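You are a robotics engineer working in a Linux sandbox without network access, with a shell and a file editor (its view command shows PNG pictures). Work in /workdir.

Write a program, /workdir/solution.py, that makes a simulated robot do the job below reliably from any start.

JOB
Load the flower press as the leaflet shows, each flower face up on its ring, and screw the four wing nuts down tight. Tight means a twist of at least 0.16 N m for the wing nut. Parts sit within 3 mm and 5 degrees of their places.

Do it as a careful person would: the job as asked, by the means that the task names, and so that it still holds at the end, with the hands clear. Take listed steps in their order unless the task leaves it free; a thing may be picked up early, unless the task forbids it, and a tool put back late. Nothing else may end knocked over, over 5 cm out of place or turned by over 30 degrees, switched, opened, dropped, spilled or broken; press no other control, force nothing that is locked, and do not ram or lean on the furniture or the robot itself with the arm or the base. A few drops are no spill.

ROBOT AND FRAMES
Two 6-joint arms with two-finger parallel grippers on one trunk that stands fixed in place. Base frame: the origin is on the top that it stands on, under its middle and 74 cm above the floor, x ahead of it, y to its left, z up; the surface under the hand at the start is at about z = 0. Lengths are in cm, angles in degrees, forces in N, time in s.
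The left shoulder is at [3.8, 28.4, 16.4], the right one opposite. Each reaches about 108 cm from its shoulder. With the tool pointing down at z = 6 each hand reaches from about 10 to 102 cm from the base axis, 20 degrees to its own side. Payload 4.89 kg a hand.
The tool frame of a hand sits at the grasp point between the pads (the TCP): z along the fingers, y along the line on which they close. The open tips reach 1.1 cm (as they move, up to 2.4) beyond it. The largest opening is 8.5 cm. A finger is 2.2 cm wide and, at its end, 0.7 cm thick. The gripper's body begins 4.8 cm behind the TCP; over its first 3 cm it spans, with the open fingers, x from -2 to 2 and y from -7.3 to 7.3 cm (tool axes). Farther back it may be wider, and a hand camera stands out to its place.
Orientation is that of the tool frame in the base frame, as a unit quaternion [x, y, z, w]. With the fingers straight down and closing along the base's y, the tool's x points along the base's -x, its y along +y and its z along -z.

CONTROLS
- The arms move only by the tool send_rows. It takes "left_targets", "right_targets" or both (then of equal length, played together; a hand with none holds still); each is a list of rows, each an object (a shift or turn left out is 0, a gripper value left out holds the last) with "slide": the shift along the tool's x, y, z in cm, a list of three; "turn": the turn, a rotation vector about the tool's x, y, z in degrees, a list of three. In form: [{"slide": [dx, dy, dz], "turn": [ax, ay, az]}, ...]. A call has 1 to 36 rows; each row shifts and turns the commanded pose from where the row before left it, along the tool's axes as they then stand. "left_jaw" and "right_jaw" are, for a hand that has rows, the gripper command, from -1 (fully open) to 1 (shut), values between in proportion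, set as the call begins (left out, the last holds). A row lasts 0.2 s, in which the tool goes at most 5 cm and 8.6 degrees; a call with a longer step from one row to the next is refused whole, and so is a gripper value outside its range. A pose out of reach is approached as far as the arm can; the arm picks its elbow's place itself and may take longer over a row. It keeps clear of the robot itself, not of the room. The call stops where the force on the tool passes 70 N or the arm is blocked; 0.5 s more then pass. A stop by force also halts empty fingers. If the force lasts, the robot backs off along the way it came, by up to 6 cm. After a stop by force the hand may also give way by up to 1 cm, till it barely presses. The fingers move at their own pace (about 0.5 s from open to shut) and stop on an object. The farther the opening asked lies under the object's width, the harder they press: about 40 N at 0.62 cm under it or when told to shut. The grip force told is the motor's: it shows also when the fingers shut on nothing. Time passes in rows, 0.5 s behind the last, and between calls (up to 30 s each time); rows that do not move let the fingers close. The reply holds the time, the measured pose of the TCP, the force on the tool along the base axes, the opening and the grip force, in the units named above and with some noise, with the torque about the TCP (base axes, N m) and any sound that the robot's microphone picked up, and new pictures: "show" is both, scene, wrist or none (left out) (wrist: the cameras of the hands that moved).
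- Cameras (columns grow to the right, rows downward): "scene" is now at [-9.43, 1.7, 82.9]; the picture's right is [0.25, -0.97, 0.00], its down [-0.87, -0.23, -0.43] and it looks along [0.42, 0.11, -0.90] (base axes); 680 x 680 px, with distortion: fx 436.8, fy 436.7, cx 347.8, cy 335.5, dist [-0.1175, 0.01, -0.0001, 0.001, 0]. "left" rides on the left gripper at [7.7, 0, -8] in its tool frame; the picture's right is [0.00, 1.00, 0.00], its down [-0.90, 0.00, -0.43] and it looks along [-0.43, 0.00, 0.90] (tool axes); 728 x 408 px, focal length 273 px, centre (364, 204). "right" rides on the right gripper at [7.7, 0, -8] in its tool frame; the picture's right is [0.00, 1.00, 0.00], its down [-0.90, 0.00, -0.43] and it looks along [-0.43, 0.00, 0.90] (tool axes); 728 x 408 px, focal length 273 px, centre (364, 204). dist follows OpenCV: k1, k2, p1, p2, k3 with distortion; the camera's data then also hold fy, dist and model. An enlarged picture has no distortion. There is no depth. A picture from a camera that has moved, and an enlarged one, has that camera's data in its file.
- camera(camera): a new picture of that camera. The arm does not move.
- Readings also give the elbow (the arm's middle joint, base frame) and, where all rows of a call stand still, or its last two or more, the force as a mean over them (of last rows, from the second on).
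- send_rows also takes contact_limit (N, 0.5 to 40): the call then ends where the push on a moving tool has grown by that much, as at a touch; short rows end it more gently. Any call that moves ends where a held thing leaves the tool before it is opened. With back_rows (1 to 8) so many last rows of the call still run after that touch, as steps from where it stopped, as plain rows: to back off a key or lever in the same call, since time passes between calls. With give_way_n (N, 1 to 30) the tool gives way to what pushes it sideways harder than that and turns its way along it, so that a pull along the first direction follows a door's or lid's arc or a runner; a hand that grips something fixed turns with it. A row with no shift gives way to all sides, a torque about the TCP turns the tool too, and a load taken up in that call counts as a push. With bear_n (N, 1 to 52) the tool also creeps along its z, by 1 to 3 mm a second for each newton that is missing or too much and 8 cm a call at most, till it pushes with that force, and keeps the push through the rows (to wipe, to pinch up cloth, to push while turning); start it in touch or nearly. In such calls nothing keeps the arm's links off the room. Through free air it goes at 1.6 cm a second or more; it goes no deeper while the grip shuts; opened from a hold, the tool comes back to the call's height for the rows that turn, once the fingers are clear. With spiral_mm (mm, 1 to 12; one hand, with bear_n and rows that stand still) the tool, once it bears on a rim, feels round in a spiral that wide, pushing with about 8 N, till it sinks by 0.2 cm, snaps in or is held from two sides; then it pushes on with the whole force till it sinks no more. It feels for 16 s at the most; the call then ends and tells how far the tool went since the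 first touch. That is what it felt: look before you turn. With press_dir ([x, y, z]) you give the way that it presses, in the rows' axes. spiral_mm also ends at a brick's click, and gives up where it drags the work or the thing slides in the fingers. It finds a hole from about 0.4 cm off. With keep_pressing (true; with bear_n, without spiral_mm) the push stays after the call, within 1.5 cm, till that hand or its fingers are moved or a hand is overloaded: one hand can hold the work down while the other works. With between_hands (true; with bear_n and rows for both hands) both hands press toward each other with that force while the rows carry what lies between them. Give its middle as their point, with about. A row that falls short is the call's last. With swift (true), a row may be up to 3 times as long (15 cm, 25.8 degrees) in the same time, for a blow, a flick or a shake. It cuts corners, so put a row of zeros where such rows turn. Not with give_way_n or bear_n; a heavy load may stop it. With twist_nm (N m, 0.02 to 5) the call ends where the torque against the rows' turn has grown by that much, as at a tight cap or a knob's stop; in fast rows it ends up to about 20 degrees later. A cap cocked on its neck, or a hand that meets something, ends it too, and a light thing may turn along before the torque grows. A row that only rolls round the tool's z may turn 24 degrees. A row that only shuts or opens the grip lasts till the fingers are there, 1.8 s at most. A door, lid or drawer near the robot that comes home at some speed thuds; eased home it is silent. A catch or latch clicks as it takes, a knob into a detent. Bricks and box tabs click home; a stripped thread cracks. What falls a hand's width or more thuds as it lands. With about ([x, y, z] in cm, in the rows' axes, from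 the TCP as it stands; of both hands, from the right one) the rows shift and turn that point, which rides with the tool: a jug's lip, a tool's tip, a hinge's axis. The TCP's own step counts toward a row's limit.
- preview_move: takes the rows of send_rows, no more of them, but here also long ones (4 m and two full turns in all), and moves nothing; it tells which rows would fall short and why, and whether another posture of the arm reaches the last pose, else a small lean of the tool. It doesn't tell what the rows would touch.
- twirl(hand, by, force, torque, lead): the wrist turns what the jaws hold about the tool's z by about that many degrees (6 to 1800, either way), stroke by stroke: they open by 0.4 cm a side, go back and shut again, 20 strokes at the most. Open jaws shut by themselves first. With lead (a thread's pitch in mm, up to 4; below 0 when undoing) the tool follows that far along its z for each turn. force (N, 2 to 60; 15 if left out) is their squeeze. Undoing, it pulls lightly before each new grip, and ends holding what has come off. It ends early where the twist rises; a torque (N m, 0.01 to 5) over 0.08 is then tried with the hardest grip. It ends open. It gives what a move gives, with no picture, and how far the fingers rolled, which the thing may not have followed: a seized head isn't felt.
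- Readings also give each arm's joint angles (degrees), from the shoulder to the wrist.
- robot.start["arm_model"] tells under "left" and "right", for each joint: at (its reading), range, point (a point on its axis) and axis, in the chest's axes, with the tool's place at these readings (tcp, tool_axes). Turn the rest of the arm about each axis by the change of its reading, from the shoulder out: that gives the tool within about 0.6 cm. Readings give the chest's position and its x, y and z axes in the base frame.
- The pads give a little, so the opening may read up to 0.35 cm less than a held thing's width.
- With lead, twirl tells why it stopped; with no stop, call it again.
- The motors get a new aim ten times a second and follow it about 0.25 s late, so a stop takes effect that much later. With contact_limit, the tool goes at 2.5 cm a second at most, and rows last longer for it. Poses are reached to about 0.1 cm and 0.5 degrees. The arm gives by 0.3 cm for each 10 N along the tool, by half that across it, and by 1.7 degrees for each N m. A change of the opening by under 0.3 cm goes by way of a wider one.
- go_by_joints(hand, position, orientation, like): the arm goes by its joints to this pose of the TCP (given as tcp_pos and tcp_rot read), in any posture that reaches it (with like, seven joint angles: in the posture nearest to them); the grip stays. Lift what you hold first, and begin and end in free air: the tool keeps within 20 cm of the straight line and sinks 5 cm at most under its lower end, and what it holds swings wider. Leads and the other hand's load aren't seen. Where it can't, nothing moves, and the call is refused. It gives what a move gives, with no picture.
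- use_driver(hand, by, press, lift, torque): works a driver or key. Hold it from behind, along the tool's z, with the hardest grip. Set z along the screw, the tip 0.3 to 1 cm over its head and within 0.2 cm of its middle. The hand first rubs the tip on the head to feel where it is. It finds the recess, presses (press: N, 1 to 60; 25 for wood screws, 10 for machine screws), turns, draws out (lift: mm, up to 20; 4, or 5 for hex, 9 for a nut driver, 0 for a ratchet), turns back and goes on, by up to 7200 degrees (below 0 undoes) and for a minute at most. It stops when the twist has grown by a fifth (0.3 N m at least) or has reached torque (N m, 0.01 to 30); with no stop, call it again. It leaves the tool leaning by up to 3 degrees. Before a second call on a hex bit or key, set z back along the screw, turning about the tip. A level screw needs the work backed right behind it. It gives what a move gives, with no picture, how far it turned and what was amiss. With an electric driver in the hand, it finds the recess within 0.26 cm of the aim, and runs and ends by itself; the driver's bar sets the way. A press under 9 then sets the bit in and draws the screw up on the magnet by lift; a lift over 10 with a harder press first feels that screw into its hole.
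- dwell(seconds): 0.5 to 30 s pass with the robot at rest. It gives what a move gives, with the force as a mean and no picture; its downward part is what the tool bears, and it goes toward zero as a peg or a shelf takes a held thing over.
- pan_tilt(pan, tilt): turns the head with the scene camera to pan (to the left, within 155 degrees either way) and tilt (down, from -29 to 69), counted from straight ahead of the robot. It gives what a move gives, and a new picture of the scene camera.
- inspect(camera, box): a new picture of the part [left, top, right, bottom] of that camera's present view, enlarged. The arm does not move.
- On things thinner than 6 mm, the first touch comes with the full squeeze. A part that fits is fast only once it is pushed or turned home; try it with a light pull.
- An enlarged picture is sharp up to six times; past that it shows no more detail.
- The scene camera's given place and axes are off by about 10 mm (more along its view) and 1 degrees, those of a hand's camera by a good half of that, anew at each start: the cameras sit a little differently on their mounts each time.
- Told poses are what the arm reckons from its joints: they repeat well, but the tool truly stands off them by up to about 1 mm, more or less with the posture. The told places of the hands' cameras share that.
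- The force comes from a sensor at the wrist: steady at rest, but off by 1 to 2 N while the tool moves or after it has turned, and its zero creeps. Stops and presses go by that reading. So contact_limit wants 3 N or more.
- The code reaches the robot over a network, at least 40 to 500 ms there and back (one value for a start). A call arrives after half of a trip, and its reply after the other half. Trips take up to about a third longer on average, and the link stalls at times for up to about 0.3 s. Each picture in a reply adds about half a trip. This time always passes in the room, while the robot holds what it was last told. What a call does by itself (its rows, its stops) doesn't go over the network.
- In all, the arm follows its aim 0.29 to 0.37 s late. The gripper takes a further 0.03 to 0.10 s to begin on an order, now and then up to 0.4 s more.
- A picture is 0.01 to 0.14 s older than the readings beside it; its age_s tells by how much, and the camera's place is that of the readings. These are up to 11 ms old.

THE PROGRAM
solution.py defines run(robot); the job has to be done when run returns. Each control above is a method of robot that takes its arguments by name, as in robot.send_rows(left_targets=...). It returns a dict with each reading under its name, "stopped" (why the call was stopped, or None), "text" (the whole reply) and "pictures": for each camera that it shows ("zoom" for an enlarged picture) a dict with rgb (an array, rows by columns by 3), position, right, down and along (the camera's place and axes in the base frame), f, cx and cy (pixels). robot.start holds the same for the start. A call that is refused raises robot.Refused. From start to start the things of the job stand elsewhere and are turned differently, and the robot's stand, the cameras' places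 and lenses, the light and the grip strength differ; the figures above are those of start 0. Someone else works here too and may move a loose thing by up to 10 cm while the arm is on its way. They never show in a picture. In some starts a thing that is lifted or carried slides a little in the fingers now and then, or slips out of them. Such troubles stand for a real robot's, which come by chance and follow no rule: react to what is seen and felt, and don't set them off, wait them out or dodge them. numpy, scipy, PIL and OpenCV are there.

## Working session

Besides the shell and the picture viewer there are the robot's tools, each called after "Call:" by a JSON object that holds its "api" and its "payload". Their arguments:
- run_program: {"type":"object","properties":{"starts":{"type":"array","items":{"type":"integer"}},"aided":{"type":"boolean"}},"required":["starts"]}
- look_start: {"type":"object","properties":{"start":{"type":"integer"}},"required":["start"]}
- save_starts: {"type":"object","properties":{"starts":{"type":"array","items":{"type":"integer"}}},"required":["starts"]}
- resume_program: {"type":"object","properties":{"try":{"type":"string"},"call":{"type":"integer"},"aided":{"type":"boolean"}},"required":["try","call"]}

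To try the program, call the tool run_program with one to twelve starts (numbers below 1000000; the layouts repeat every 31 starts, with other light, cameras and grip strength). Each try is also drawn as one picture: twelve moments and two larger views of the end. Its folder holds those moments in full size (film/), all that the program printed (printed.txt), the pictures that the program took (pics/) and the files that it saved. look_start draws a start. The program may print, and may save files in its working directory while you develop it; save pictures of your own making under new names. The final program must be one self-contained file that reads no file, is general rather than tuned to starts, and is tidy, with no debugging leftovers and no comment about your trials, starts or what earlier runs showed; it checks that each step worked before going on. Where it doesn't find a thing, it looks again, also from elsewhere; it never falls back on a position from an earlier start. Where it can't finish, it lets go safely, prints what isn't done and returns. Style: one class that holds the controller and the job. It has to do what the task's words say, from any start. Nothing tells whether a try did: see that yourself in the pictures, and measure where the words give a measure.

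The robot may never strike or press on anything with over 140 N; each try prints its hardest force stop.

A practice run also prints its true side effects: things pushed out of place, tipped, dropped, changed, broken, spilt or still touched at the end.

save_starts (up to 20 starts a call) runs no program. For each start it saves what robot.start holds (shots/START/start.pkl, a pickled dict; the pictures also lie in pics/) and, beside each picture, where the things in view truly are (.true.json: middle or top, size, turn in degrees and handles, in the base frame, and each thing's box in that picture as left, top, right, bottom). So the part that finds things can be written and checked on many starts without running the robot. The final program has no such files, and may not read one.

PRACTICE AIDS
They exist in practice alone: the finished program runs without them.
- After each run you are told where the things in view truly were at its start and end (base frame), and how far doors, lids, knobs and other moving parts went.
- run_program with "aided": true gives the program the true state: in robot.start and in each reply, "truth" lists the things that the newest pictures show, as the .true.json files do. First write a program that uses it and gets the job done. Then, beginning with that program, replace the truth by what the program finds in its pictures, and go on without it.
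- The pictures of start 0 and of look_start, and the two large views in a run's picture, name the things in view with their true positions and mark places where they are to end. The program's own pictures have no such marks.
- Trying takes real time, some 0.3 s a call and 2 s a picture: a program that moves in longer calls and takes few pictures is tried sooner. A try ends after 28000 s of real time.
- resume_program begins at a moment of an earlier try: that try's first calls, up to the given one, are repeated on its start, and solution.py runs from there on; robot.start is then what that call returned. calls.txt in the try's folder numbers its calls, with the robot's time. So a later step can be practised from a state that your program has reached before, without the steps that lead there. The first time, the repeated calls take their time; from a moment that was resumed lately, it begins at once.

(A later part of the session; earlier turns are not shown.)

```bash
cd /workdir; cat src/30_vision.py src/35_find.py src/40_survey.py
```

```text
    # ------------------------------------------------------------ pictures

    @staticmethod
    def colours(rgb):
        """Lightness, redness and blueness, all as logarithms."""
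        logs = np.log(rgb + 3)
        return logs.mean(axis=-1), logs[..., 0] - logs[..., 1], logs[..., 2] - logs[..., 1]

    def balance_colours(self, camera, picture):
        """Takes a camera's colour cast from the green table top."""
        light, red, blue = self.colours(cv2.GaussianBlur(picture["rgb"].astype(np.float32), (0, 0), 1.0))
        green = (red < -0.08) & (blue < 0.1) & (blue - red < 0.25) & (light > 3.6)
        if green.mean() > 0.05:
            self.gains[camera] = np.exp([TABLE_COLOUR[0] - np.median(red[green]), 0,
                                         TABLE_COLOUR[1] - np.median(blue[green])])

    def told_pose(self, picture):
        axes = np.array([picture["right"], picture["down"], picture["along"]]).T
        return self.frame(picture["position"], Rotation.from_matrix(axes).as_matrix())

    def view(self, camera, picture):
        """A picture in balanced colours, with its camera's corrected pose."""
        rgb = cv2.GaussianBlur((picture["rgb"] * self.gains[camera]).astype(np.float32), (0, 0), 0.6)
        told = self.shifted(self.told_pose(picture), -self.offsets[camera])
        return SimpleNamespace(camera=camera, rgb=rgb, told=told, pose=told @ self.corrections[camera],
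                               f=picture["f"], centre=np.array([picture["cx"], picture["cy"]]) - 0.5,
                               lens=picture.get("dist", (0, 0))[:2])

    def look(self, camera):
        self.whole[camera] = self.view(camera, self.call("camera", camera=camera)["pictures"][camera])
        return self.whole[camera]

    def zoom(self, camera, middle, radius):
        """An enlarged picture of what lies within radius of a point."""
        whole = self.whole[camera]
        whole.pose = (whole.told if camera == "scene" else self.pose(camera) @ self.mounts[camera]) @ self.corrections[camera]
        size = np.array(whole.rgb.shape[1::-1])
        depth = self.apply(np.linalg.inv(whole.pose), middle)[2]
        half = size / size[1] * np.clip(whole.f * radius / depth, size[1] / 12, size[1] / 2)
        centre = np.clip(self.project(whole, middle), half, size - half)
        box = [int(round(value)) for value in (*(centre - half), *(centre + half))]
        return self.view(camera, self.call("inspect", camera=camera, box=box)["pictures"]["zoom"])

    def project(self, view, points):
        local = self.apply(np.linalg.inv(view.pose), points)
        plane = local[..., :2] / np.maximum(local[..., 2:], 1e-3)
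        square = np.minimum((plane ** 2).sum(axis=-1, keepdims=True), 2.5)
        return view.f * plane * (1 + view.lens[0] * square + view.lens[1] * square ** 2) + view.centre

    def sample(self, view, points):
        """The colours at a 2-D array of places; nan outside the picture."""
        pixels = np.clip(self.project(view, points), -9, 9999).astype(np.float32)
        return cv2.remap(view.rgb, pixels[..., 0], pixels[..., 1], cv2.INTER_LINEAR,
                         borderMode=cv2.BORDER_CONSTANT, borderValue=(np.nan,) * 3)

    def chart(self, view, pose, half, cell):
        """The picture laid out on the xy plane of pose, with a mask for each colour."""
        steps = np.arange(-round(half / cell), round(half / cell) + 1) * cell
        local = np.stack([*np.meshgrid(steps, steps, indexing="ij"), np.zeros((len(steps),) * 2)], axis=-1)
        places = self.apply(pose, local)
        rgb = self.sample(view, places)
        light, red, blue = self.colours(rgb)
        return SimpleNamespace(
            pose=pose, cell=cell, places=places, seen=np.isfinite(light), light=np.nan_to_num(light, nan=4.5),
            rgb=np.nan_to_num(rgb, nan=90),
            green=(red < -0.1) & (blue < -0.03) & (blue > -0.45) & (blue - red < 0.22),
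            blue=(red < -0.1) & ((blue - red >= 0.22) | (light > 5.35)),
            wood=(red > 0.1) & (red < 0.38) & (blue < -0.2) & (blue > -0.58),
            brown=(red >= 0.3) & (blue < -0.12) & (blue > -0.7),
            yellow=(blue <= -0.58) & (red < 0.4),
            brass=blue < -0.75,
            pink=(red > 0.65) & (blue > 0.1),
            grey=(np.abs(red) < 0.11) & (blue > -0.17) & (blue < 0.13))

    def table_chart(self, view, height):
        """A coarse chart of what a picture shows of the level at that height."""
        axis, camera = view.pose[:3, 2], view.pose[:3, 3]
        middle = camera + axis * (camera[2] - height) / max(-axis[2], 0.5)
        return self.chart(view, self.flat((*middle[:2], height)), min(1.3 * camera[2], 62), 0.16)

    @staticmethod
    def grid(chart, half):
        steps = np.arange(-round(half / chart.cell), round(half / chart.cell) + 1) * chart.cell
        return np.meshgrid(steps, steps, indexing="ij")

    @staticmethod
    def cover(mask, shape):
        """For each cell, the mean of mask under a shape centred there."""
        return cv2.filter2D(mask.astype(np.float32), -1, shape.astype(np.float32) / shape.sum(),
                            borderType=cv2.BORDER_CONSTANT)

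    def band(self, chart, mask, inner, outer):
        radius = np.hypot(*self.grid(chart, outer))
        return self.cover(mask, (radius >= inner) & (radius <= outer))

    @staticmethod
    def peaks(chart, score, least, apart):
        """Cells of the best scores, no two nearer than apart."""
        score, found = score.copy(), []
        while score.max() > least and len(found) < 10:
            cell = np.unravel_index(score.argmax(), score.shape)
            found.append(cell)
            score[np.linalg.norm(chart.places - chart.places[cell], axis=2) < apart] = -np.inf
        return found

    def best_turns(self, chart, score_at, half, turns, least, apart):
        """Poses where score_at(x, y), given a turned grid, is best."""
        x, y = self.grid(chart, half)
        scores = np.array([score_at(x * np.cos(a) + y * np.sin(a), y * np.cos(a) - x * np.sin(a))
                           for a in np.radians(turns)])
        return [self.frame(chart.places[cell], chart.pose[:3, :3] @ self.spin(UP, turns[scores[:, *cell].argmax()]))
                for cell in self.peaks(chart, scores.max(axis=0), least, apart)]

    @staticmethod
    def dark_lines(chart):
        size = int(0.4 / chart.cell) * 2 + 1
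        closed = cv2.morphologyEx(chart.light, cv2.MORPH_CLOSE, np.ones((size, size), np.uint8))
        return np.clip((closed - chart.light - 0.04) / 0.12, 0, 1)

    # ------------------------------------------------------- model fitting

    @staticmethod
    def circles(centres, radius, mix, depth=None, count=36):
        """Model curve: a dark line, or with depth the rim of a part that thick (of a hole, if radius < 0).

        mix weighs red, green and blue so that the sum rises from the part to what lies behind it.
        """
        angles = np.linspace(0, 2 * np.pi, count, endpoint=False)
        normals = np.c_[np.cos(angles), np.sin(angles), np.zeros(count)]
        points = np.vstack([np.asarray(centre, float) + radius * normals for centre in centres])
        return SimpleNamespace(points=points, normals=np.tile(normals, (len(centres), 1)), mix=mix, depth=depth)

    def square(self, half, mix, depth):
        side = np.c_[np.full(20, half), np.linspace(0.8 - half, half - 0.8, 20), np.full(20, -BEVEL)]
        turns = [self.spin(UP, 90 * k).T for k in range(4)]
        return SimpleNamespace(points=np.vstack([side @ turn for turn in turns]), mix=mix, depth=depth,
                               normals=np.vstack([np.tile(turn[0], (20, 1)) for turn in turns]))

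    def make_models(self):
        """Curves that each part shows, in the frame of the middle of its upper face."""
        corners = np.c_[CORNERS, np.zeros(4)]
        return {
            "pad": [self.circles(corners * RING_OFFSET, RING_RADIUS, LIGHTER),
                    self.circles([ORIGIN], MIDDLE_RING_RADIUS, LIGHTER)],
            "board": [self.circles([ORIGIN], BOARD_RING_RADIUS, LIGHTER, count=72),
                      self.square(BOARD_HALF, GREENER, BOARD_THICK - 2 * BEVEL)],
            "base": [self.square(BASE_HALF, GREENER, BASE_TOP - 2 * BEVEL)],
            "daisy": [self.circles([ORIGIN], 0.54, (0, 0, 1), 0)],
            "gerbera": [self.circles([ORIGIN], 0.73, (1, -1, 0), 0)],
            **{name: [self.circles([ORIGIN], WASHER_RADIUS, mix, 0, 48), self.circles([ORIGIN], -WASHER_HOLE, mix, 0, 24)]
               for name, mix in (("washer", (0, 0, -1)), ("dark washer", (1, 0, -1)))},
        }

    def trace(self, view, model, pose, reach):
        """Searches across a model's curves; gives their points, normals and the rays to what was found."""
        steps = np.linspace(-reach, reach, 41)
        step, found = steps[1] - steps[0], [np.zeros((0, 3, 3))]
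        camera = self.apply(np.linalg.inv(pose), view.pose[:3, 3])
        pixel = np.linalg.norm(camera) / view.f
        for curve in model:
            side_shows = ((camera - curve.points) * curve.normals).sum(axis=1) > 0
            points = curve.points - np.outer(side_shows, UP * (curve.depth or 0))
            profiles = self.sample(view, self.apply(
                pose, points[:, None] + steps[:, None] * curve.normals[:, None])) @ np.array(curve.mix, float)
            seen = np.isfinite(profiles).all(axis=1)
            if not seen.any():
                continue
            order, blur = (2, max(0.05, pixel)) if curve.depth is None else (1, pixel)
            sigma = max(1.0, blur / step)
            response = ndimage.gaussian_filter1d(profiles[seen], sigma, axis=1, order=order, mode="nearest") * sigma ** order
            best = response[:, 1:-1].argmax(axis=1) + 1
            before, peak, after = (response[np.arange(len(best)), best + k] for k in (-1, 0, 1))
            offset = steps[best] + step * np.clip((before - after) / np.minimum(
                2 * (before - 2 * peak + after), -1e-9), -1, 1)
            points, normals = points[seen], curve.normals[seen]
            rays = self.apply(np.linalg.inv(view.pose) @ pose, points + offset[:, None] * normals)
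            found.append(np.stack([points, normals, rays], axis=1)[peak > max(0.3 * np.percentile(peak, 70), 3.0)])
        return np.vstack(found).transpose(1, 0, 2)

    def misfit(self, traced, camera, pose):
        """How far each traced point lies off its curve, in cm."""
        points, normals, rays = traced
        local = np.linalg.inv(pose) @ camera
        rays = rays @ local[:3, :3].T
        hits = local[:3, 3] + rays * ((points[:, 2] - local[2, 3]) / rays[:, 2])[:, None]
        return ((hits - points) * normals).sum(axis=1)

    def nudged(self, pose, change):
        """pose after a shift (cm) and a turn (degrees) along its own axes."""
        return pose @ self.frame(change[:3], cv2.Rodrigues(np.radians(change[3:6]))[0])

    def fit(self, views, name, pose, free=LEVEL, reaches=(0.7, 0.4, 0.2, 0.15)):
        """Fits a model's pose to pictures; also gives the share of its curves that was found there."""
        model, free = self.models[name], np.eye(6)[free]
        for reach in reaches:
            traces = [self.trace(view, model, pose, reach) for view in views]
            if sum(len(traced[0]) for traced in traces) < 12:
                return pose, 0.0

            def errors(change):
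                moved = self.nudged(pose, change @ free)
                return np.concatenate([self.misfit(traced, view.pose, moved) for traced, view in zip(traces, views)])

            solved = least_squares(errors, np.zeros(len(free)), loss="cauchy", f_scale=reach / 6, max_nfev=25)
            pose = self.nudged(pose, solved.x @ free)
        total = len(views) * sum(len(curve.points) for curve in model)
        return pose, (np.abs(solved.fun) < reaches[-1] / 3).sum() / total

    # ------------------------------------------------------------- finders

    def find_rings(self, chart, where):
        """Rough poses of the ring patterns of pads in a part of a chart."""
        lines = cv2.GaussianBlur(self.dark_lines(chart), (0, 0), 1.0)

        def score(x, y):
            rings = np.abs(np.hypot(np.abs(x) - RING_OFFSET, np.abs(y) - RING_OFFSET) - RING_RADIUS) < 0.15
            return (self.cover(lines, rings) - self.cover(lines, np.hypot(x, y) < 6)) * where

        return self.best_turns(chart, score, 6, range(0, 90, 6), 0.08, 9)

    def find_pads(self, view, height=BLOCK_TOP + PAD_THICK):
        """Poses of the upper faces of pads that lie near that height."""
        chart = self.table_chart(view, height)
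        poses = self.find_rings(chart, self.band(chart, chart.blue, 0, 6.5) > 0.55)
        fits = [self.fit([view], "pad", pose, FLOATING) for pose in poses]
        return [pose for pose, share in fits if share > 0.55]

    def find_boards(self, view, height=BLOCK_TOP + BOARD_THICK):
        chart = self.table_chart(view, height)
        lines = self.dark_lines(chart)
        ring = self.band(chart, lines, BOARD_RING_RADIUS - 0.2, BOARD_RING_RADIUS + 0.2)
        score = (ring - self.band(chart, lines, 4.7, 6)) * (self.band(chart, chart.wood, 4.7, 7.5) > 0.6)
        fits = []
        for cell in self.peaks(chart, score, 0.12, 9):
            near = self.chart(view, self.flat(chart.places[cell]), 11.5, 0.16)
            x, y = self.grid(near, 11.5)
            turns = np.radians(np.arange(0, 90, 2))
            inside = [near.wood[np.maximum(np.abs(x * np.cos(a) + y * np.sin(a)),
                                           np.abs(y * np.cos(a) - x * np.sin(a))) < BOARD_HALF].mean() for a in turns]
            pose = self.flat(chart.places[cell], np.degrees(turns[np.argmax(inside)]))
            fits.append(self.fit([view], "board", pose, FLOATING))
        return [pose for pose, share in fits if share > 0.5]

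    def find_bases(self, view):
        chart = self.table_chart(view, BASE_TOP)
        plain = self.band(chart, self.dark_lines(chart), 0, 4.5) < 0.03

        def score(x, y):
            size = np.maximum(np.abs(x), np.abs(y))
            return plain * (self.cover(chart.wood, size < BASE_HALF - 0.3)
                            + self.cover(chart.green, (size > BASE_HALF + 0.5) & (size < BASE_HALF + 1.5)) / 2)

        poses = self.best_turns(chart, score, 13.5, range(-45, 45, 4), 1.1, 12)
        fits = [self.fit([view], "base", pose, FLOATING, (1.0, 0.6, 0.4, 0.3)) for pose in poses]
        return [pose for pose, share in fits if share > 0.4]

    @staticmethod
    def paper(chart):
        """Mask of the leaflet with its drawings, and of the wall."""
        bright = chart.grey & (chart.light > np.median(chart.light[chart.green]) + 0.1 if chart.green.any() else True)
        labels, _ = ndimage.label(ndimage.binary_closing(bright, iterations=int(0.35 / chart.cell)))
        large = np.bincount(labels.ravel()) * chart.cell ** 2 > 80
        large[0] = False
        rest, _ = ndimage.label(~large[labels] & chart.seen)
< truncated lines 265-317 >
... is none."""
        chart = self.chart(view, self.frame(point, view.pose[:3, :3]), 3.2, 0.04)
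        labels, _ = ndimage.label(ndimage.binary_opening(chart.yellow | chart.brass))
        near = labels[(np.hypot(*self.grid(chart, 3.2)) < 1.5) & (labels > 0)]
        if len(near) < 300:
            return None
        blob = ndimage.binary_fill_holes(labels == np.bincount(near).argmax())
        return self.apply(np.linalg.inv(view.pose), chart.places[ndimage.binary_dilation(blob) & ~blob][::4])

    def fit_nut(self, views, points):
        """A nut's pose, however it lies, from its outline in pictures; and how far the outlines are off, in cm."""
        angles = np.radians(np.arange(0, 360, 10))
        ring = np.c_[np.cos(angles), np.sin(angles), np.zeros(len(angles))]
        wing = np.array([(x, side * WING_THICK / 2, z) for x, z in WING_OUTLINE for side in (-1, 1)])
        parts = [np.vstack([ring * BOSS_RADIUS, ring * BOSS_FOOT_RADIUS - BOSS_HEIGHT * UP]), wing, wing * (-1, 1, 1)]
        outlines = [(np.linalg.inv(view.pose), self.brass_outline(view, point)) for view, point in zip(views, points)]
        self.require(all(outline is not None for _, outline in outlines), "a nut does not show clearly")

        def errors(change, start):
            gaps = []
            for into, outline in outlines:
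                corners = [self.apply(into @ self.nudged(start, change), part) for part in parts]
                extents = np.array([((part * outline[0, 2] / part[:, 2:]) @ ring.T).max(axis=0) for part in corners])
                gaps.append((outline @ ring.T - extents[:, None]).max(axis=2).min(axis=0))
            return np.concatenate(gaps)

        fits = []
        for yaw, tilt in product(range(0, 360, 45), ((0, 0), (0, 40), (45, 0), (95, 0))):
            start = self.nudged(self.flat(points[0], yaw), (0, 0, 0, *tilt, 0))
            solved = least_squares(errors, np.zeros(6), x_scale=(1, 1, 1, 40, 40, 40), loss="soft_l1", f_scale=0.05,
                                   max_nfev=15, args=(start,))
            fits.append((self.nudged(start, solved.x), np.abs(solved.fun).mean()))
        return min(fits, key=lambda fit: fit[1])

    @staticmethod
    def table_top(chart):
        """Mask of the green table with all that stands on it."""
        labels, _ = ndimage.label(chart.green)
        large = np.bincount(labels.ravel()) * chart.cell ** 2 > 60
        large[0] = False
        hull = np.zeros(labels.shape, np.uint8)
        if large.any():
            cv2.fillConvexPoly(hull, cv2.convexHull(np.argwhere(large[labels])[:, ::-1].astype(np.int32)), 1)
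        return hull > 0

    def find_pots(self, view):
        chart = self.table_chart(view, POT_TOP)
        score = self.band(chart, chart.brown, 0, POT_RADIUS)
        return [self.flat(chart.places[cell]) for cell in self.peaks(chart, score, 0.85, 3 * POT_RADIUS)]

    def find_leaflets(self, view):
        """Poses of the leaflet's face, from the middle of its foot line."""
        chart = self.table_chart(view, 0)
        paper = self.paper(chart)

        def score(x, y):
            behind, within = (x > 0) & (x < 2), np.abs(y) < LEAFLET_HALF
            ends = behind & ~within & (np.abs(y) < LEAFLET_HALF + 4)
            return (self.cover(paper, behind & within) + self.cover(chart.green, ends) / 2
                    + self.cover(chart.green | chart.wood | chart.brown, (x > -2) & (x <= 0) & within))

        feet = self.best_turns(chart, score, LEAFLET_HALF + 4, range(-24, 25, 2), 1.8, 200)
        return [self.nudged(foot, (0, 0, 0, 0, -LEAFLET_SLOPE, 0)) for foot in feet]

    # -------------------------------------------------------------- survey

    def note(self, kind, pose):
        """Keeps a thing in mind, or corrects the place of one that is known already."""
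        if kind in ("pad", "board"):
            self.forget(*[block for block in self.known("block") if self.gap(block.pose, pose)[0] < 4])
        for thing in self.known(kind):
            distance = self.gap(thing.pose, pose)[0]
            if distance < 2.4:
                if distance > 1.2 or not thing.measured:
                    thing.pose, thing.measured = pose, False
                return thing
        self.things.append(SimpleNamespace(kind=kind, pose=pose, measured=False))
        return self.things[-1]

    def known(self, kind):
        return [thing for thing in self.things if thing.kind == kind]

    def forget(self, *gone):
        self.things = [thing for thing in self.things if not any(thing is other for other in gone)]

    def heading(self, hand, point):
        """Direction from an arm's foot to a point."""
        x, y, _ = np.asarray(point) - self.arms[hand].points[0]
        return np.degrees(np.arctan2(y, x))

    def parking(self, hand):
        """Where a hand waits: high up, and swung outward as far as the other hand needs."""
        x, y, _ = self.arms[hand].points[0]
        swung = self.flat((x, y, 0), np.sign(y) * self.swing)
        return swung @ self.pointing_down((30 + self.swing / 4.5, 3 * np.sign(y), 40))

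    def park(self, hand):
        if self.gap(self.pose(hand), self.parking(hand))[0] > 2:
            self.travel(hand, self.parking(hand))

    def take_over(self, hand):
        """Gets the other hand out of the way; if this one bars its way, this one withdraws first."""
        try:
            self.park(OTHER[hand])
        except RuntimeError:
            self.park(hand)
            self.park(OTHER[hand])
        self.busy = hand

    def overview(self):
        """Finds the press and the tall things near it with the head camera."""
        for hand in self.arms:
            self.slide(hand, (0, 0, max(0, 38 - self.pose(hand)[2, 3])), step=4)
        for hand in self.arms:
            self.park(hand)
        pan, tilt = self.now["head pan, tilt"]
        for turn in (20, -20, 0, None):
            view = self.look("scene")
            bases = self.find_bases(view)
            if bases:
                break
            if turn is None:
                raise RuntimeError("the press is nowhere to be seen")
            self.call("pan_tilt", pan=pan + turn, tilt=tilt - 4)
        for pose in self.find_pots(view):
            self.note("pot", pose)
        for pose in self.find_leaflets(view):
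            self.note("leaflet", pose)
            self.note("wall", self.flat(self.apply(pose, (LEAFLET_LENGTH, 0, 0))))
        seen = self.fit([view], "base", self.on_level(bases[0], BASE_TOP, view), reaches=(1.0, 0.6))[0]
        self.stack, self.bolts = self.note("stack", seen), self.note("bolts", seen)

    def on_level(self, pose, height, view):
        """pose moved along the line of sight to a height."""
        camera = view.pose[:3, 3]
        return self.flat(camera + (pose[:3, 3] - camera) * (height - camera[2]) / (pose[2, 3] - camera[2]),
                         self.yaw_of(pose))

    def match_readings(self, hand, tools, views):
        """Solves for the camera's mount, and for the small offset of its told places from the tool's readings."""
        terms = np.vstack([np.c_[tool[:3, :3], np.eye(3, 2)] for tool in tools])
        gaps = np.concatenate([view.told[:3, 3] - tool[:3, 3] for tool, view in zip(tools, views)])
        known = np.r_[self.mounts[hand][:3, 3], 0, 0]
        change = np.linalg.lstsq(terms, gaps - terms @ known, rcond=0.1)[0]
        self.mounts[hand][:3, 3] += change[:3]
        self.offsets[hand] += (*change[3:], 0)
        self.debug("readings", hand, change, np.std(gaps - terms @ (known + change)))
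        for view in views:
            view.told[:2, 3] -= change[3:]

    def calibrate(self, hand):
        """Looks at the press from several sides; solves for its place and for how the camera sits."""
        press = self.stack.pose
        home = self.heading(hand, press[:3, 3])
        tools, views, traces = [], [], []
        for turn, height, ahead, aside in ((0, 36, 8, 0), (-120, 26, 6, 6), (-120, 26, 10, -7), (0, 24, 6, -7),
                                           (0, 24, 6, 7), (120, 26, 10, 7), (120, 26, 6, -6), (60, 22, 5, 0)):
            place = press[:3, 3] + self.spin(UP, home + turn) @ (self.mounts[hand][0, 3] - ahead, aside, 0)
            goal = self.pointing_down((*place[:2], height + self.mounts[hand][2, 3]), home + turn)
            if self.clearance(hand, [goal]) < 1.5 or not self.way_to(hand, goal):
                continue
            self.travel(hand, goal)
            view = self.zoom(hand, press[:3, 3], 13)
            for base in self.find_bases(view)[:1]:
                base, share = self.fit([view], "base", base, FREE, (0.4, 0.2, 0.15))
                if share > 0.5 and self.gap(base, press)[0] < 6:
                    tools.append(self.pose(hand))
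                    views.append(view)
                    traces.append(self.trace(view, self.models["base"], base, 0.15))
                    press = self.on_level(base, BASE_TOP, view)
        if len(views) < 4:
            raise RuntimeError(f"the {hand} camera does not get a clear view of the press")
        self.match_readings(hand, tools, views)

        def errors(change):
            correction, pose = self.nudged(np.eye(4), change[:6]), self.nudged(press, change[6:] @ np.eye(6)[LEVEL])
            return np.concatenate([self.misfit(traced, view.told @ correction, pose)
                                   for traced, view in zip(traces, views)] + [change[:6] * 0.01])

        change = np.zeros(9)
        for scale in (0.5, 0.05):
            change = least_squares(errors, change, loss="soft_l1", f_scale=scale).x
        self.corrections[hand] = self.nudged(np.eye(4), change[:6])
        self.press[hand] = self.nudged(press, change[6:] @ np.eye(6)[LEVEL])
        self.debug("calibrate", hand, len(views), change[:6], self.press[hand][:3, 3], self.yaw_of(self.press[hand]), np.median(np.abs(errors(change))))
        shift = self.press[hand][:3, 3] - self.stack.pose[:3, 3]
        for thing in self.known("leaflet") + self.known("wall") + self.known("pot"):
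            thing.pose = self.shifted(thing.pose, shift)
        self.stack.pose = self.bolts.pose = self.press[hand]

    def calibrate_head(self):
        """Corrects the head camera's pose so that it sees the press where the hands found it."""
        press = self.press["scene"] = self.bolts.pose
        view = self.zoom("scene", press[:3, 3], 15)
        bases = self.find_bases(view)
        if not bases:
            raise RuntimeError("the head camera does not get a clear view of the press")
        base = self.fit([view], "base", bases[0], FLOATING, (0.4, 0.2, 0.15))[0]
        traced = self.trace(view, self.models["base"], base, 0.15)

        def errors(change):
            return np.concatenate([self.misfit(traced, self.nudged(view.told, change), press), change * 0.15])

        change = np.zeros(6)
        for scale in (1.0, 0.1):
            change = least_squares(errors, change, loss="soft_l1", f_scale=scale).x
        self.corrections["scene"] = self.nudged(np.eye(4), change)
        self.debug("head", change, np.median(np.abs(errors(change))))

    def in_press(self, pose):
        """Whether a pose lies over the base or its tabs."""
        x, y, _ = np.abs(self.apply(np.linalg.inv(self.bolts.pose), pose[:3, 3]))
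        return max(x, y) < BASE_HALF + 0.6 or (x < 1.5 and y < BASE_HALF + 2.5)

    def over_block(self, kind, pose, view):
        """A small part's pose from one picture, raised to a block's top if it is seen on one."""
        raised = self.on_level(pose, BLOCK_TOP + GRIPS[kind].face, view)
        on_it = [np.abs(self.apply(np.linalg.inv(block.pose), raised[:3, 3])[:2]).max() < BLOCK_HALF
                 for block in self.known("block")]
        return raised if any(on_it) else pose

    def take_stock(self, view):
        """Notes the loose things in a whole picture, but not what is in the press or drawn on the leaflet."""
        chart = self.table_chart(view, 0)
        elsewhere = self.paper(chart) | ~self.table_top(chart)
        for kind, finder in self.finders.items():
            for pose in finder(view):
                behind = np.linalg.norm(chart.places - self.on_level(pose, 0, view)[:3, 3], axis=2) < 0.5
                heights = np.linspace(BASE_TOP, self.stack.pose[2, 3], 3)
                if not (elsewhere[behind].any() or any(self.in_press(self.on_level(pose, z, view)) for z in heights)):
                    self.note(kind, pose if kind in ("pad", "board") else self.over_block(kind, pose, view))
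        if not self.known("pot"):
            for pose in self.find_pots(view):
                self.note("pot", pose)

    def look_down(self, hand, target, height, yaw=None, slant=0):
        """Puts a hand's camera straight over a point; False if there is no room for that."""
        yaw = self.heading(hand, target) if yaw is None else yaw
        for turn in (0, 90, -90, 45, -45, 180):
            goal = self.viewpoint(hand, (*target[:2], height), yaw + turn, slant)
            if self.clearance(hand, [goal]) > 1.5 and self.way_to(hand, goal):
                self.travel(hand, goal)
                return True
        return False

    def survey(self, hand, spots=((4, 8, 180), (-12, 18, 0), (8, 32, 90)), height=44):
        """Looks over the hand's half of the table from above."""
        self.take_over(hand)
        side = np.sign(self.arms[hand].points[0][1])
        for ahead, aside, yaw in spots:
            if self.look_down(hand, self.bolts.pose[:3, 3] + (ahead, aside * side, 0), height, yaw * side):
                self.take_stock(self.look(hand))

    def stock(self, kind):
        """The known parts of a kind; if there are none, they are looked for from farther and from nearer."""
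        closer = [(ahead, aside, 0) for ahead, aside in product((-14, 14), (10, 30, 48))]
        if not self.known(kind):
            self.swing = SWINGS[-1]
            for hand in (self.busy, OTHER[self.busy]):
                self.park(hand)
            self.take_stock(self.look("scene"))
            self.swing = 0
        for hand, options in product((self.busy, OTHER[self.busy]), ({}, {"spots": closer, "height": 30})):
            if not self.known(kind):
                self.survey(hand, **options)
        if not self.known(kind):
            raise LookupError(f"no loose {kind} is to be seen")
        return self.known(kind)

    def get_ready(self):
        self.things = []
        self.overview()
        for hand in ("right", "left"):
            self.calibrate(hand)
            self.survey(hand)
            self.park(hand)
        self.calibrate_head()
        for first, second in combinations(self.known("washer"), 2):
            x, y, _ = second.pose[:3, 3] - first.pose[:3, 3]
            if abs(np.hypot(x, y) - WASHER_SPACING) < 0.4:
                self.rail = np.degrees(np.arctan2(y, x))
        self.debug([(t.kind, *t.pose[:2, 3].round().astype(int).tolist()) for t in self.things], self.rail)
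```

```bash
cd /workdir; sed -n 55,112p src/35_find.py; cat src/50_pads.py
```

```text
        large[0] = False
        rest, _ = ndimage.label(~large[labels] & chart.seen)
        table = np.bincount(rest.ravel(), chart.green.ravel()) * chart.cell ** 2 > 15
        table[0] = False
        return ~table[rest] & chart.seen

    def find_daisies(self, view, height=FLOWER_TOP):
        chart = self.table_chart(view, height)
        score = np.minimum(self.band(chart, chart.yellow, 0, 0.4), self.band(chart, chart.grey, 0.85, 1.4))
        score -= self.band(chart, chart.grey, 2.3, 3.0)
        return [self.flat(chart.places[cell]) for cell in self.peaks(chart, score, 0.45, 3)]

    def find_gerberas(self, view, height=FLOWER_TOP):
        chart = self.table_chart(view, height)
        score = self.band(chart, chart.pink, 1.0, 2.3) - self.band(chart, chart.pink, 3.0, 3.6)
        return [self.flat(chart.places[cell]) for cell in self.peaks(chart, score, 0.6, 4)]

    def find_washers(self, view, height=WASHER_TOP):
        chart = self.table_chart(view, height)
        ground = chart.green | chart.wood | chart.brown | chart.blue
        score = (np.minimum(self.band(chart, chart.grey, 0.6, 1.0), self.band(chart, ground, 1.6, 2.1))
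                 - self.band(chart, chart.yellow, 0, 0.5))
        ring = self.band(chart, chart.light, 0.6, 1.0)
        score *= self.band(chart, chart.light ** 2, 0.6, 1.0) - ring ** 2 < 0.15 ** 2
        fits = [self.refine(view, "washer", self.flat(chart.places[cell])) for cell in self.peaks(chart, score, 0.65, 2.2)]
        return [pose for pose, share in fits if share > 0.6]

    def find_nuts(self, view, height=BOSS_HEIGHT):
        chart = self.table_chart(view, height)
        yellow = chart.yellow & (self.band(chart, chart.grey, 0, 1.5) < 0.45)
        labels, count = ndimage.label(ndimage.binary_dilation(yellow, iterations=2))
        poses = []
        for label in range(1, count + 1):
            blob = yellow & (labels == label)
            places = chart.places[blob]
            if 1.0 < len(places) * chart.cell ** 2 < 9 and chart.brass[blob].mean() > 0.15:
                wings = np.linalg.eigh(np.cov(places[:, :2].T))[1][:, 1]
                poses.append(self.flat(places.mean(axis=0), np.degrees(np.arctan2(wings[1], wings[0]))))
        return poses

    def find_flat_ring(self, view, pose, inner, outer, within):
        """The middle of a flat metal ring or disc near a pose, and how well it shows."""
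        cell = 0.015
        chart = self.chart(view, pose, within + outer + 0.1, cell)
        blur = max(1.2, 0.7 * self.gap(view.pose, pose)[0] / view.f / cell)
        slopes = ndimage.gaussian_gradient_magnitude(np.log(chart.rgb + 20), blur, axes=(0, 1))
        edges = np.minimum(slopes.max(axis=2) * blur / 0.03, 1)
        rims = np.mean([self.band(chart, edges, radius - cell, radius + cell) for radius in (inner, outer) if radius], axis=0)
        score = rims - self.band(chart, edges, inner and inner + 0.07, outer - 0.07)
        score *= np.linalg.norm(chart.places - pose[:3, 3], axis=2) < within
        best = np.unravel_index(score.argmax(), score.shape)
        return self.frame(chart.places[best], pose[:3, :3]), score[best]

    def brass_outline(self, view, point):
        """Points on the outline of the brass thing at a point, in the camera's frame; None if there is none."""
        chart = self.chart(view, self.frame(point, view.pose[:3, :3]), 3.2, 0.04)
        labels, _ = ndimage.label(ndimage.binary_opening(chart.yellow | chart.brass))
        near = labels[(np.hypot(*self.grid(chart, 3.2)) < 1.5) & (labels > 0)]
    # ---------------------------------------------------------------- pads

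    def pinch_pose(self, side, flip, lift, tilt, depth, opening, pivot, skew=0):
        """Tool pose whose lower finger carries the edge of a pad.

        side is the pad's frame when it lies flat: origin under its middle, x away from the hand. The
        pad is raised by the angle lift about a line pivot beyond its middle, the fingers slope by
        tilt and reach depth past the edge, which they cross skew degrees off square. flip picks the
        side of the hand that the camera is on.
        """
        edge = np.array([pivot, 0, 0]) + self.spin((0, 1, 0), lift) @ (-PAD_HALF - pivot, 0, 0)
        along, _, across = (self.spin((0, 1, 0), lift) @ self.spin(UP, skew) @ self.spin((0, 1, 0), tilt - lift)).T
        position = edge + across * opening / 2 - along * (self.tip_reach(opening) - depth)
        return side @ self.frame(position, np.array([np.cross(flip * across, along), flip * across, along]).T)

    def scoop_path(self, pad, turn, flip, skew):
        """Tool poses that bring a finger under a pad's overhanging edge and raise that edge."""
        side = self.flat((*pad[:2, 3], BLOCK_TOP), self.yaw_of(pad) + turn)
        corner_ahead = FINGER_HALF * abs(np.tan(np.radians(skew))) * side[:3, 0]
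        under, *raised = (self.shifted(self.pinch_pose(side, flip, lift, tilt, depth, SCOOP_OPENING, BLOCK_HALF, skew), -corner_ahead)
                          for lift, tilt, depth in ((-1.5, 45, 2.0), (2, 43, 2.2), (8, 40, 2.5), (16, 35, 2.9)))
        outside = self.shifted(under, -2.7 * side[:3, 0])
        pinched = self.pinch_pose(side, flip, PAD_SLOPE, PAD_SLOPE, 3.3, PAD_THICK, BLOCK_HALF, skew)
        return [self.shifted(outside, 5 * UP), outside, under, *raised, pinched, self.shifted(pinched, 4 * UP - side[:3, 0])]

    def lowering_path(self, side, flip, depth):
        """Tool poses that let the raised edge of a pad down and slide the finger out from under it."""
        return [self.pinch_pose(side @ self.frame((-back, 0, 0)), flip, lift, tilt, min(depth, most), LOWER_OPENING, PAD_HALF)
                for lift, tilt, most, back in ((25, 34, 2, 0.25), (19, 38, 1.8, 0.25), (14, 41, 1.6, 0.25), (10, 43, 1.4, 0.3),
                                               (7, 45, 1.2, 0.35), (4.5, 45, 0.8, 0.35), (3, 45, 0.3, 0.35), (2.5, 45, -1, 0.35))]

    def pad_seat(self, hand, turn, height):
        return self.press[hand] @ self.flat((0, 0, height - BASE_TOP), turn)

    def tilted_pad(self, seat):
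        """Pose of a pad's upper face when its far edge stands on a seat and its near edge is raised."""
        return self.nudged(seat, (PAD_HALF, 0, 0, 0, PAD_SLOPE, 0)) @ self.frame((-PAD_HALF, 0, PAD_THICK))

    def pad_grip(self, flip, skew):
        """The usual pose of a pinched pad in the tool's frame, and spheres that cover the pad."""
        tool = self.pinch_pose(np.eye(4), flip, PAD_SLOPE, PAD_SLOPE, PAD_DEPTH, PAD_THICK, PAD_HALF, skew)
        grip = np.linalg.inv(tool) @ self.tilted_pad(np.eye(4))
        spots = [(x, y, -PAD_THICK / 2) for x, y in product(np.linspace(-6.6, 6.6, 7), repeat=2) if abs(x) + abs(y) < 11.5]
        return grip, np.c_[self.apply(grip, spots), np.full(len(spots), 0.9)]

    def pad_hover(self, seat, grip):
        shift = (BOLT_TOP + 1.5 - seat[2, 3]) * UP - 0.7 * seat[:3, 0]
        return self.shifted(self.tilted_pad(seat), shift) @ np.linalg.inv(grip)

    def pad_plans(self, pads, skews):
        """Choices of pad, hand and sides, those with the most room for taking and laying it first."""
        plans = []
        for hand, flip, skew in product(self.arms, (1, -1), skews):
            grip, load = self.pad_grip(flip, skew)
            seats = []
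            for turn in (0, 90, 180, 270):
                seat = self.pad_seat(hand, turn, self.level)
                hover = self.pad_hover(seat, grip)
                path = self.line(hover, *self.lowering_path(seat, flip, PAD_DEPTH))
                room = self.clearance(hand, path, LOWER_OPENING, (self.stack, "table", "parked"), -0.6)
                if room > -0.6:
                    seats.append((min(room, self.in_view(hand, hover, seat[:3, 3]) - 4), seat, hover))
            for pad, turn in product(pads, (0, 90, 180, 270)):
                path = self.scoop_path(pad.pose, turn, flip, skew)
                steps = self.line(*path[:3], *path[-2:])
                if self.clearance(hand, steps, SCOOP_OPENING, (pad, "parked"), -0.6) > -0.6:
                    free = self.clearance(hand, steps, SCOOP_OPENING, (pad, "table", "parked"))
                    self.load[hand] = load
                    lifted = self.clearance(hand, path[-1:], PAD_THICK, (pad, "parked")) + 0.8
                    self.load[hand] = NO_LOAD
                    for room, seat, hover in seats if lifted > -0.6 else ():
                        change = np.abs(self.inverse(hand, hover) - self.inverse(hand, path[-1])).max()
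                        plans.append(SimpleNamespace(merit=min(room, free, lifted, 1.5) - change / 200, pad=pad, hand=hand,
                                                     flip=flip, turn=turn, skew=skew, seat=seat, hover=hover, path=path))
        return sorted(plans, key=lambda plan: -plan.merit)

    def plan_pad(self, pads):
        """A way to take a pad to the press that the arm can follow to its end, square to an edge if there is room."""
        for skews, least, self.swing in product(PAD_SKEWS, (-0.5, -np.inf), SWINGS):
            for plan in takewhile(lambda plan: plan.merit > least, self.pad_plans(pads, skews)[:15]):
                hand = plan.hand
                self.take_over(hand)
                self.load[hand] = self.pad_grip(plan.flip, plan.skew)[1]
                carry = next(self.routes(hand, plan.path[-1], plan.hover, PAD_THICK, (plan.pad,)), None)
                self.load[hand] = NO_LOAD
                lowering = self.lowering_path(self.shifted(plan.seat, -0.3 * UP - 0.5 * plan.seat[:3, 0]), plan.flip, PAD_DEPTH)
                if carry and self.way_to(hand, *plan.path, *carry[1:], *lowering, opening=SCOOP_OPENING):
                    return plan
        raise RuntimeError("no hand has room to take a pad to the press")

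    def measure_pad(self, hand, pad):
        """Corrects the pose of a pad on its block; a pad that isn't there is forgotten."""
        expected = self.flat((*pad.pose[:2, 3], BLOCK_TOP + PAD_THICK), self.yaw_of(pad.pose))
        pad.pose, share = self.fit([self.zoom(hand, pad.pose[:3, 3], 8)], "pad", expected)
        self.debug("close", share, self.coordinates(pad.pose))
        if share < 0.5:
            self.forget(pad)
            raise RuntimeError("a pad is not where it was")

    def seen_by_head(self, hand, expected, free):
        """A pad's pose near the press as the head camera sees it, in the reckoning of a hand, or None."""
        to_head = self.press["scene"] @ np.linalg.inv(self.press[hand])
        expected = to_head @ expected
        view = self.zoom("scene", expected[:3, 3], 10)
        chart = self.chart(view, expected, 10, 0.12)
        for pose in self.find_rings(chart, np.hypot(*self.grid(chart, 10)) < 4):
            turn = self.wrap(self.yaw_of(np.linalg.inv(expected) @ pose), 90)
            pose, share = self.fit([view], "pad", self.frame(pose[:3, 3], expected[:3, :3] @ self.spin(UP, turn)), free)
            self.debug("head sees", share)
            if share > 0.5:
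                return np.linalg.inv(to_head) @ pose
        return None

    def pinch_pad(self, plan):
        """Measures a pad on its block, slips a finger under its edge and lifts it."""
        hand, pad = plan.hand, plan.pad
        self.travel(hand, plan.path[0], SCOOP_OPENING)
        self.measure_pad(hand, pad)
        path = self.scoop_path(pad.pose, plan.turn, plan.flip, plan.skew)
        self.move(hand, *path[:2], contact_limit=10)
        self.require(not self.now["stopped"] and not self.move(hand, path[2], step=0.8, contact_limit=8),
                     "a finger does not get under the pad")
        self.move(hand, *path[3:-1], step=1.3, swing=4)
        grip, spheres = self.pad_grip(plan.flip, plan.skew)
        self.held = SimpleNamespace(hand=hand, kind="pad", pose=grip, width=PAD_THICK, back=path[:-3:-1],
                                    opening=SCOOP_OPENING, away=path[-3::-1], watched=False)
        self.set_jaws(hand, 0)
        self.move(hand, path[-1], step=1.5)
        pad.kind, pad.pose = "block", self.shifted(pad.pose, -PAD_THICK * UP)
        self.require(self.still_held(hand), "the pad did not come along")
        self.load[hand] = spheres

    def lower_pad(self, hand, seat):
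        """Lets the far edge of the held pad down between the bolts; False if it catches on them."""
        rise = BOLT_TOP - seat[2, 3]
        for stages in ((rise, 0.7), (1.5, 0.55)), ((0.25, 0.3),):
            seen = self.seen_by_head(hand, self.pose(hand) @ self.held.pose, LEVEL)
            self.require(seen is not None, "the head camera does not see the held pad")
            self.debug("grip change", self.coordinates(np.linalg.inv(self.pose(hand) @ self.held.pose) @ seen))
            self.held.pose = np.linalg.inv(self.pose(hand)) @ seen
            for height, back in stages:
                goal = self.shifted(self.tilted_pad(seat), height * UP - back * seat[:3, 0]) @ np.linalg.inv(self.held.pose)
                self.move(hand, goal, step=0.5, swing=3, contact_limit=5)
                show(self, hand, "down")
                if self.gap(self.pose(hand), goal)[0] > 0.5:
                    return False
        return True

    def lay_pad(self):
        top = self.stack.pose[2, 3]
        plan = self.plan_pad(self.stock("pad"))
        hand, seat = plan.hand, plan.seat
        self.debug("plan", plan.merit, hand, plan.pad.pose[:2, 3], plan.flip, plan.turn, self.yaw_of(seat), "skew", plan.skew)
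        self.pinch_pad(plan)
        self.travel(hand, plan.hover)
        for tries_left in (2, 1, 0):
            if self.lower_pad(hand, seat):
                break
            self.slide(hand, (plan.hover[2, 3] - self.pose(hand)[2, 3]) * UP)
            self.require(tries_left, "the pad catches on the bolts")
        tips = self.apply(np.linalg.inv(self.held.pose), (0, 0, self.tip_reach(PAD_THICK)))
        depth = PAD_HALF + tips[0]
        crossing = tips[1] - depth * np.tan(np.radians(plan.skew))
        path = self.lowering_path(seat @ self.frame((0, crossing, top - self.level)), plan.flip, depth + 0.2)
        self.release(hand, LOWER_OPENING)
        self.move(hand, *path, step=0.6, swing=4)
        self.move(hand, self.shifted(path[-1], 7 * UP - 3 * seat[:3, 0]), step=2)
        place = self.pad_seat(hand, 0, top + PAD_THICK)
        seen = self.seen_by_head(hand, place, FREE)
        if seen is None:
            self.park(hand)
            seen = self.seen_by_head(hand, place, FREE)
        if seen is not None: self.debug("laid pad", self.coordinates(np.linalg.inv(place) @ seen))
        if seen is None or (np.abs(self.coordinates(np.linalg.inv(place) @ seen)) > (0.5, 0.5, 1.0, 4, 4, 5)).any():
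            raise LookupError("the pad is not to be seen on its place in the press")
        self.level = top + PAD_THICK
        self.stack.pose = self.shifted(self.stack.pose, PAD_THICK * UP)
```

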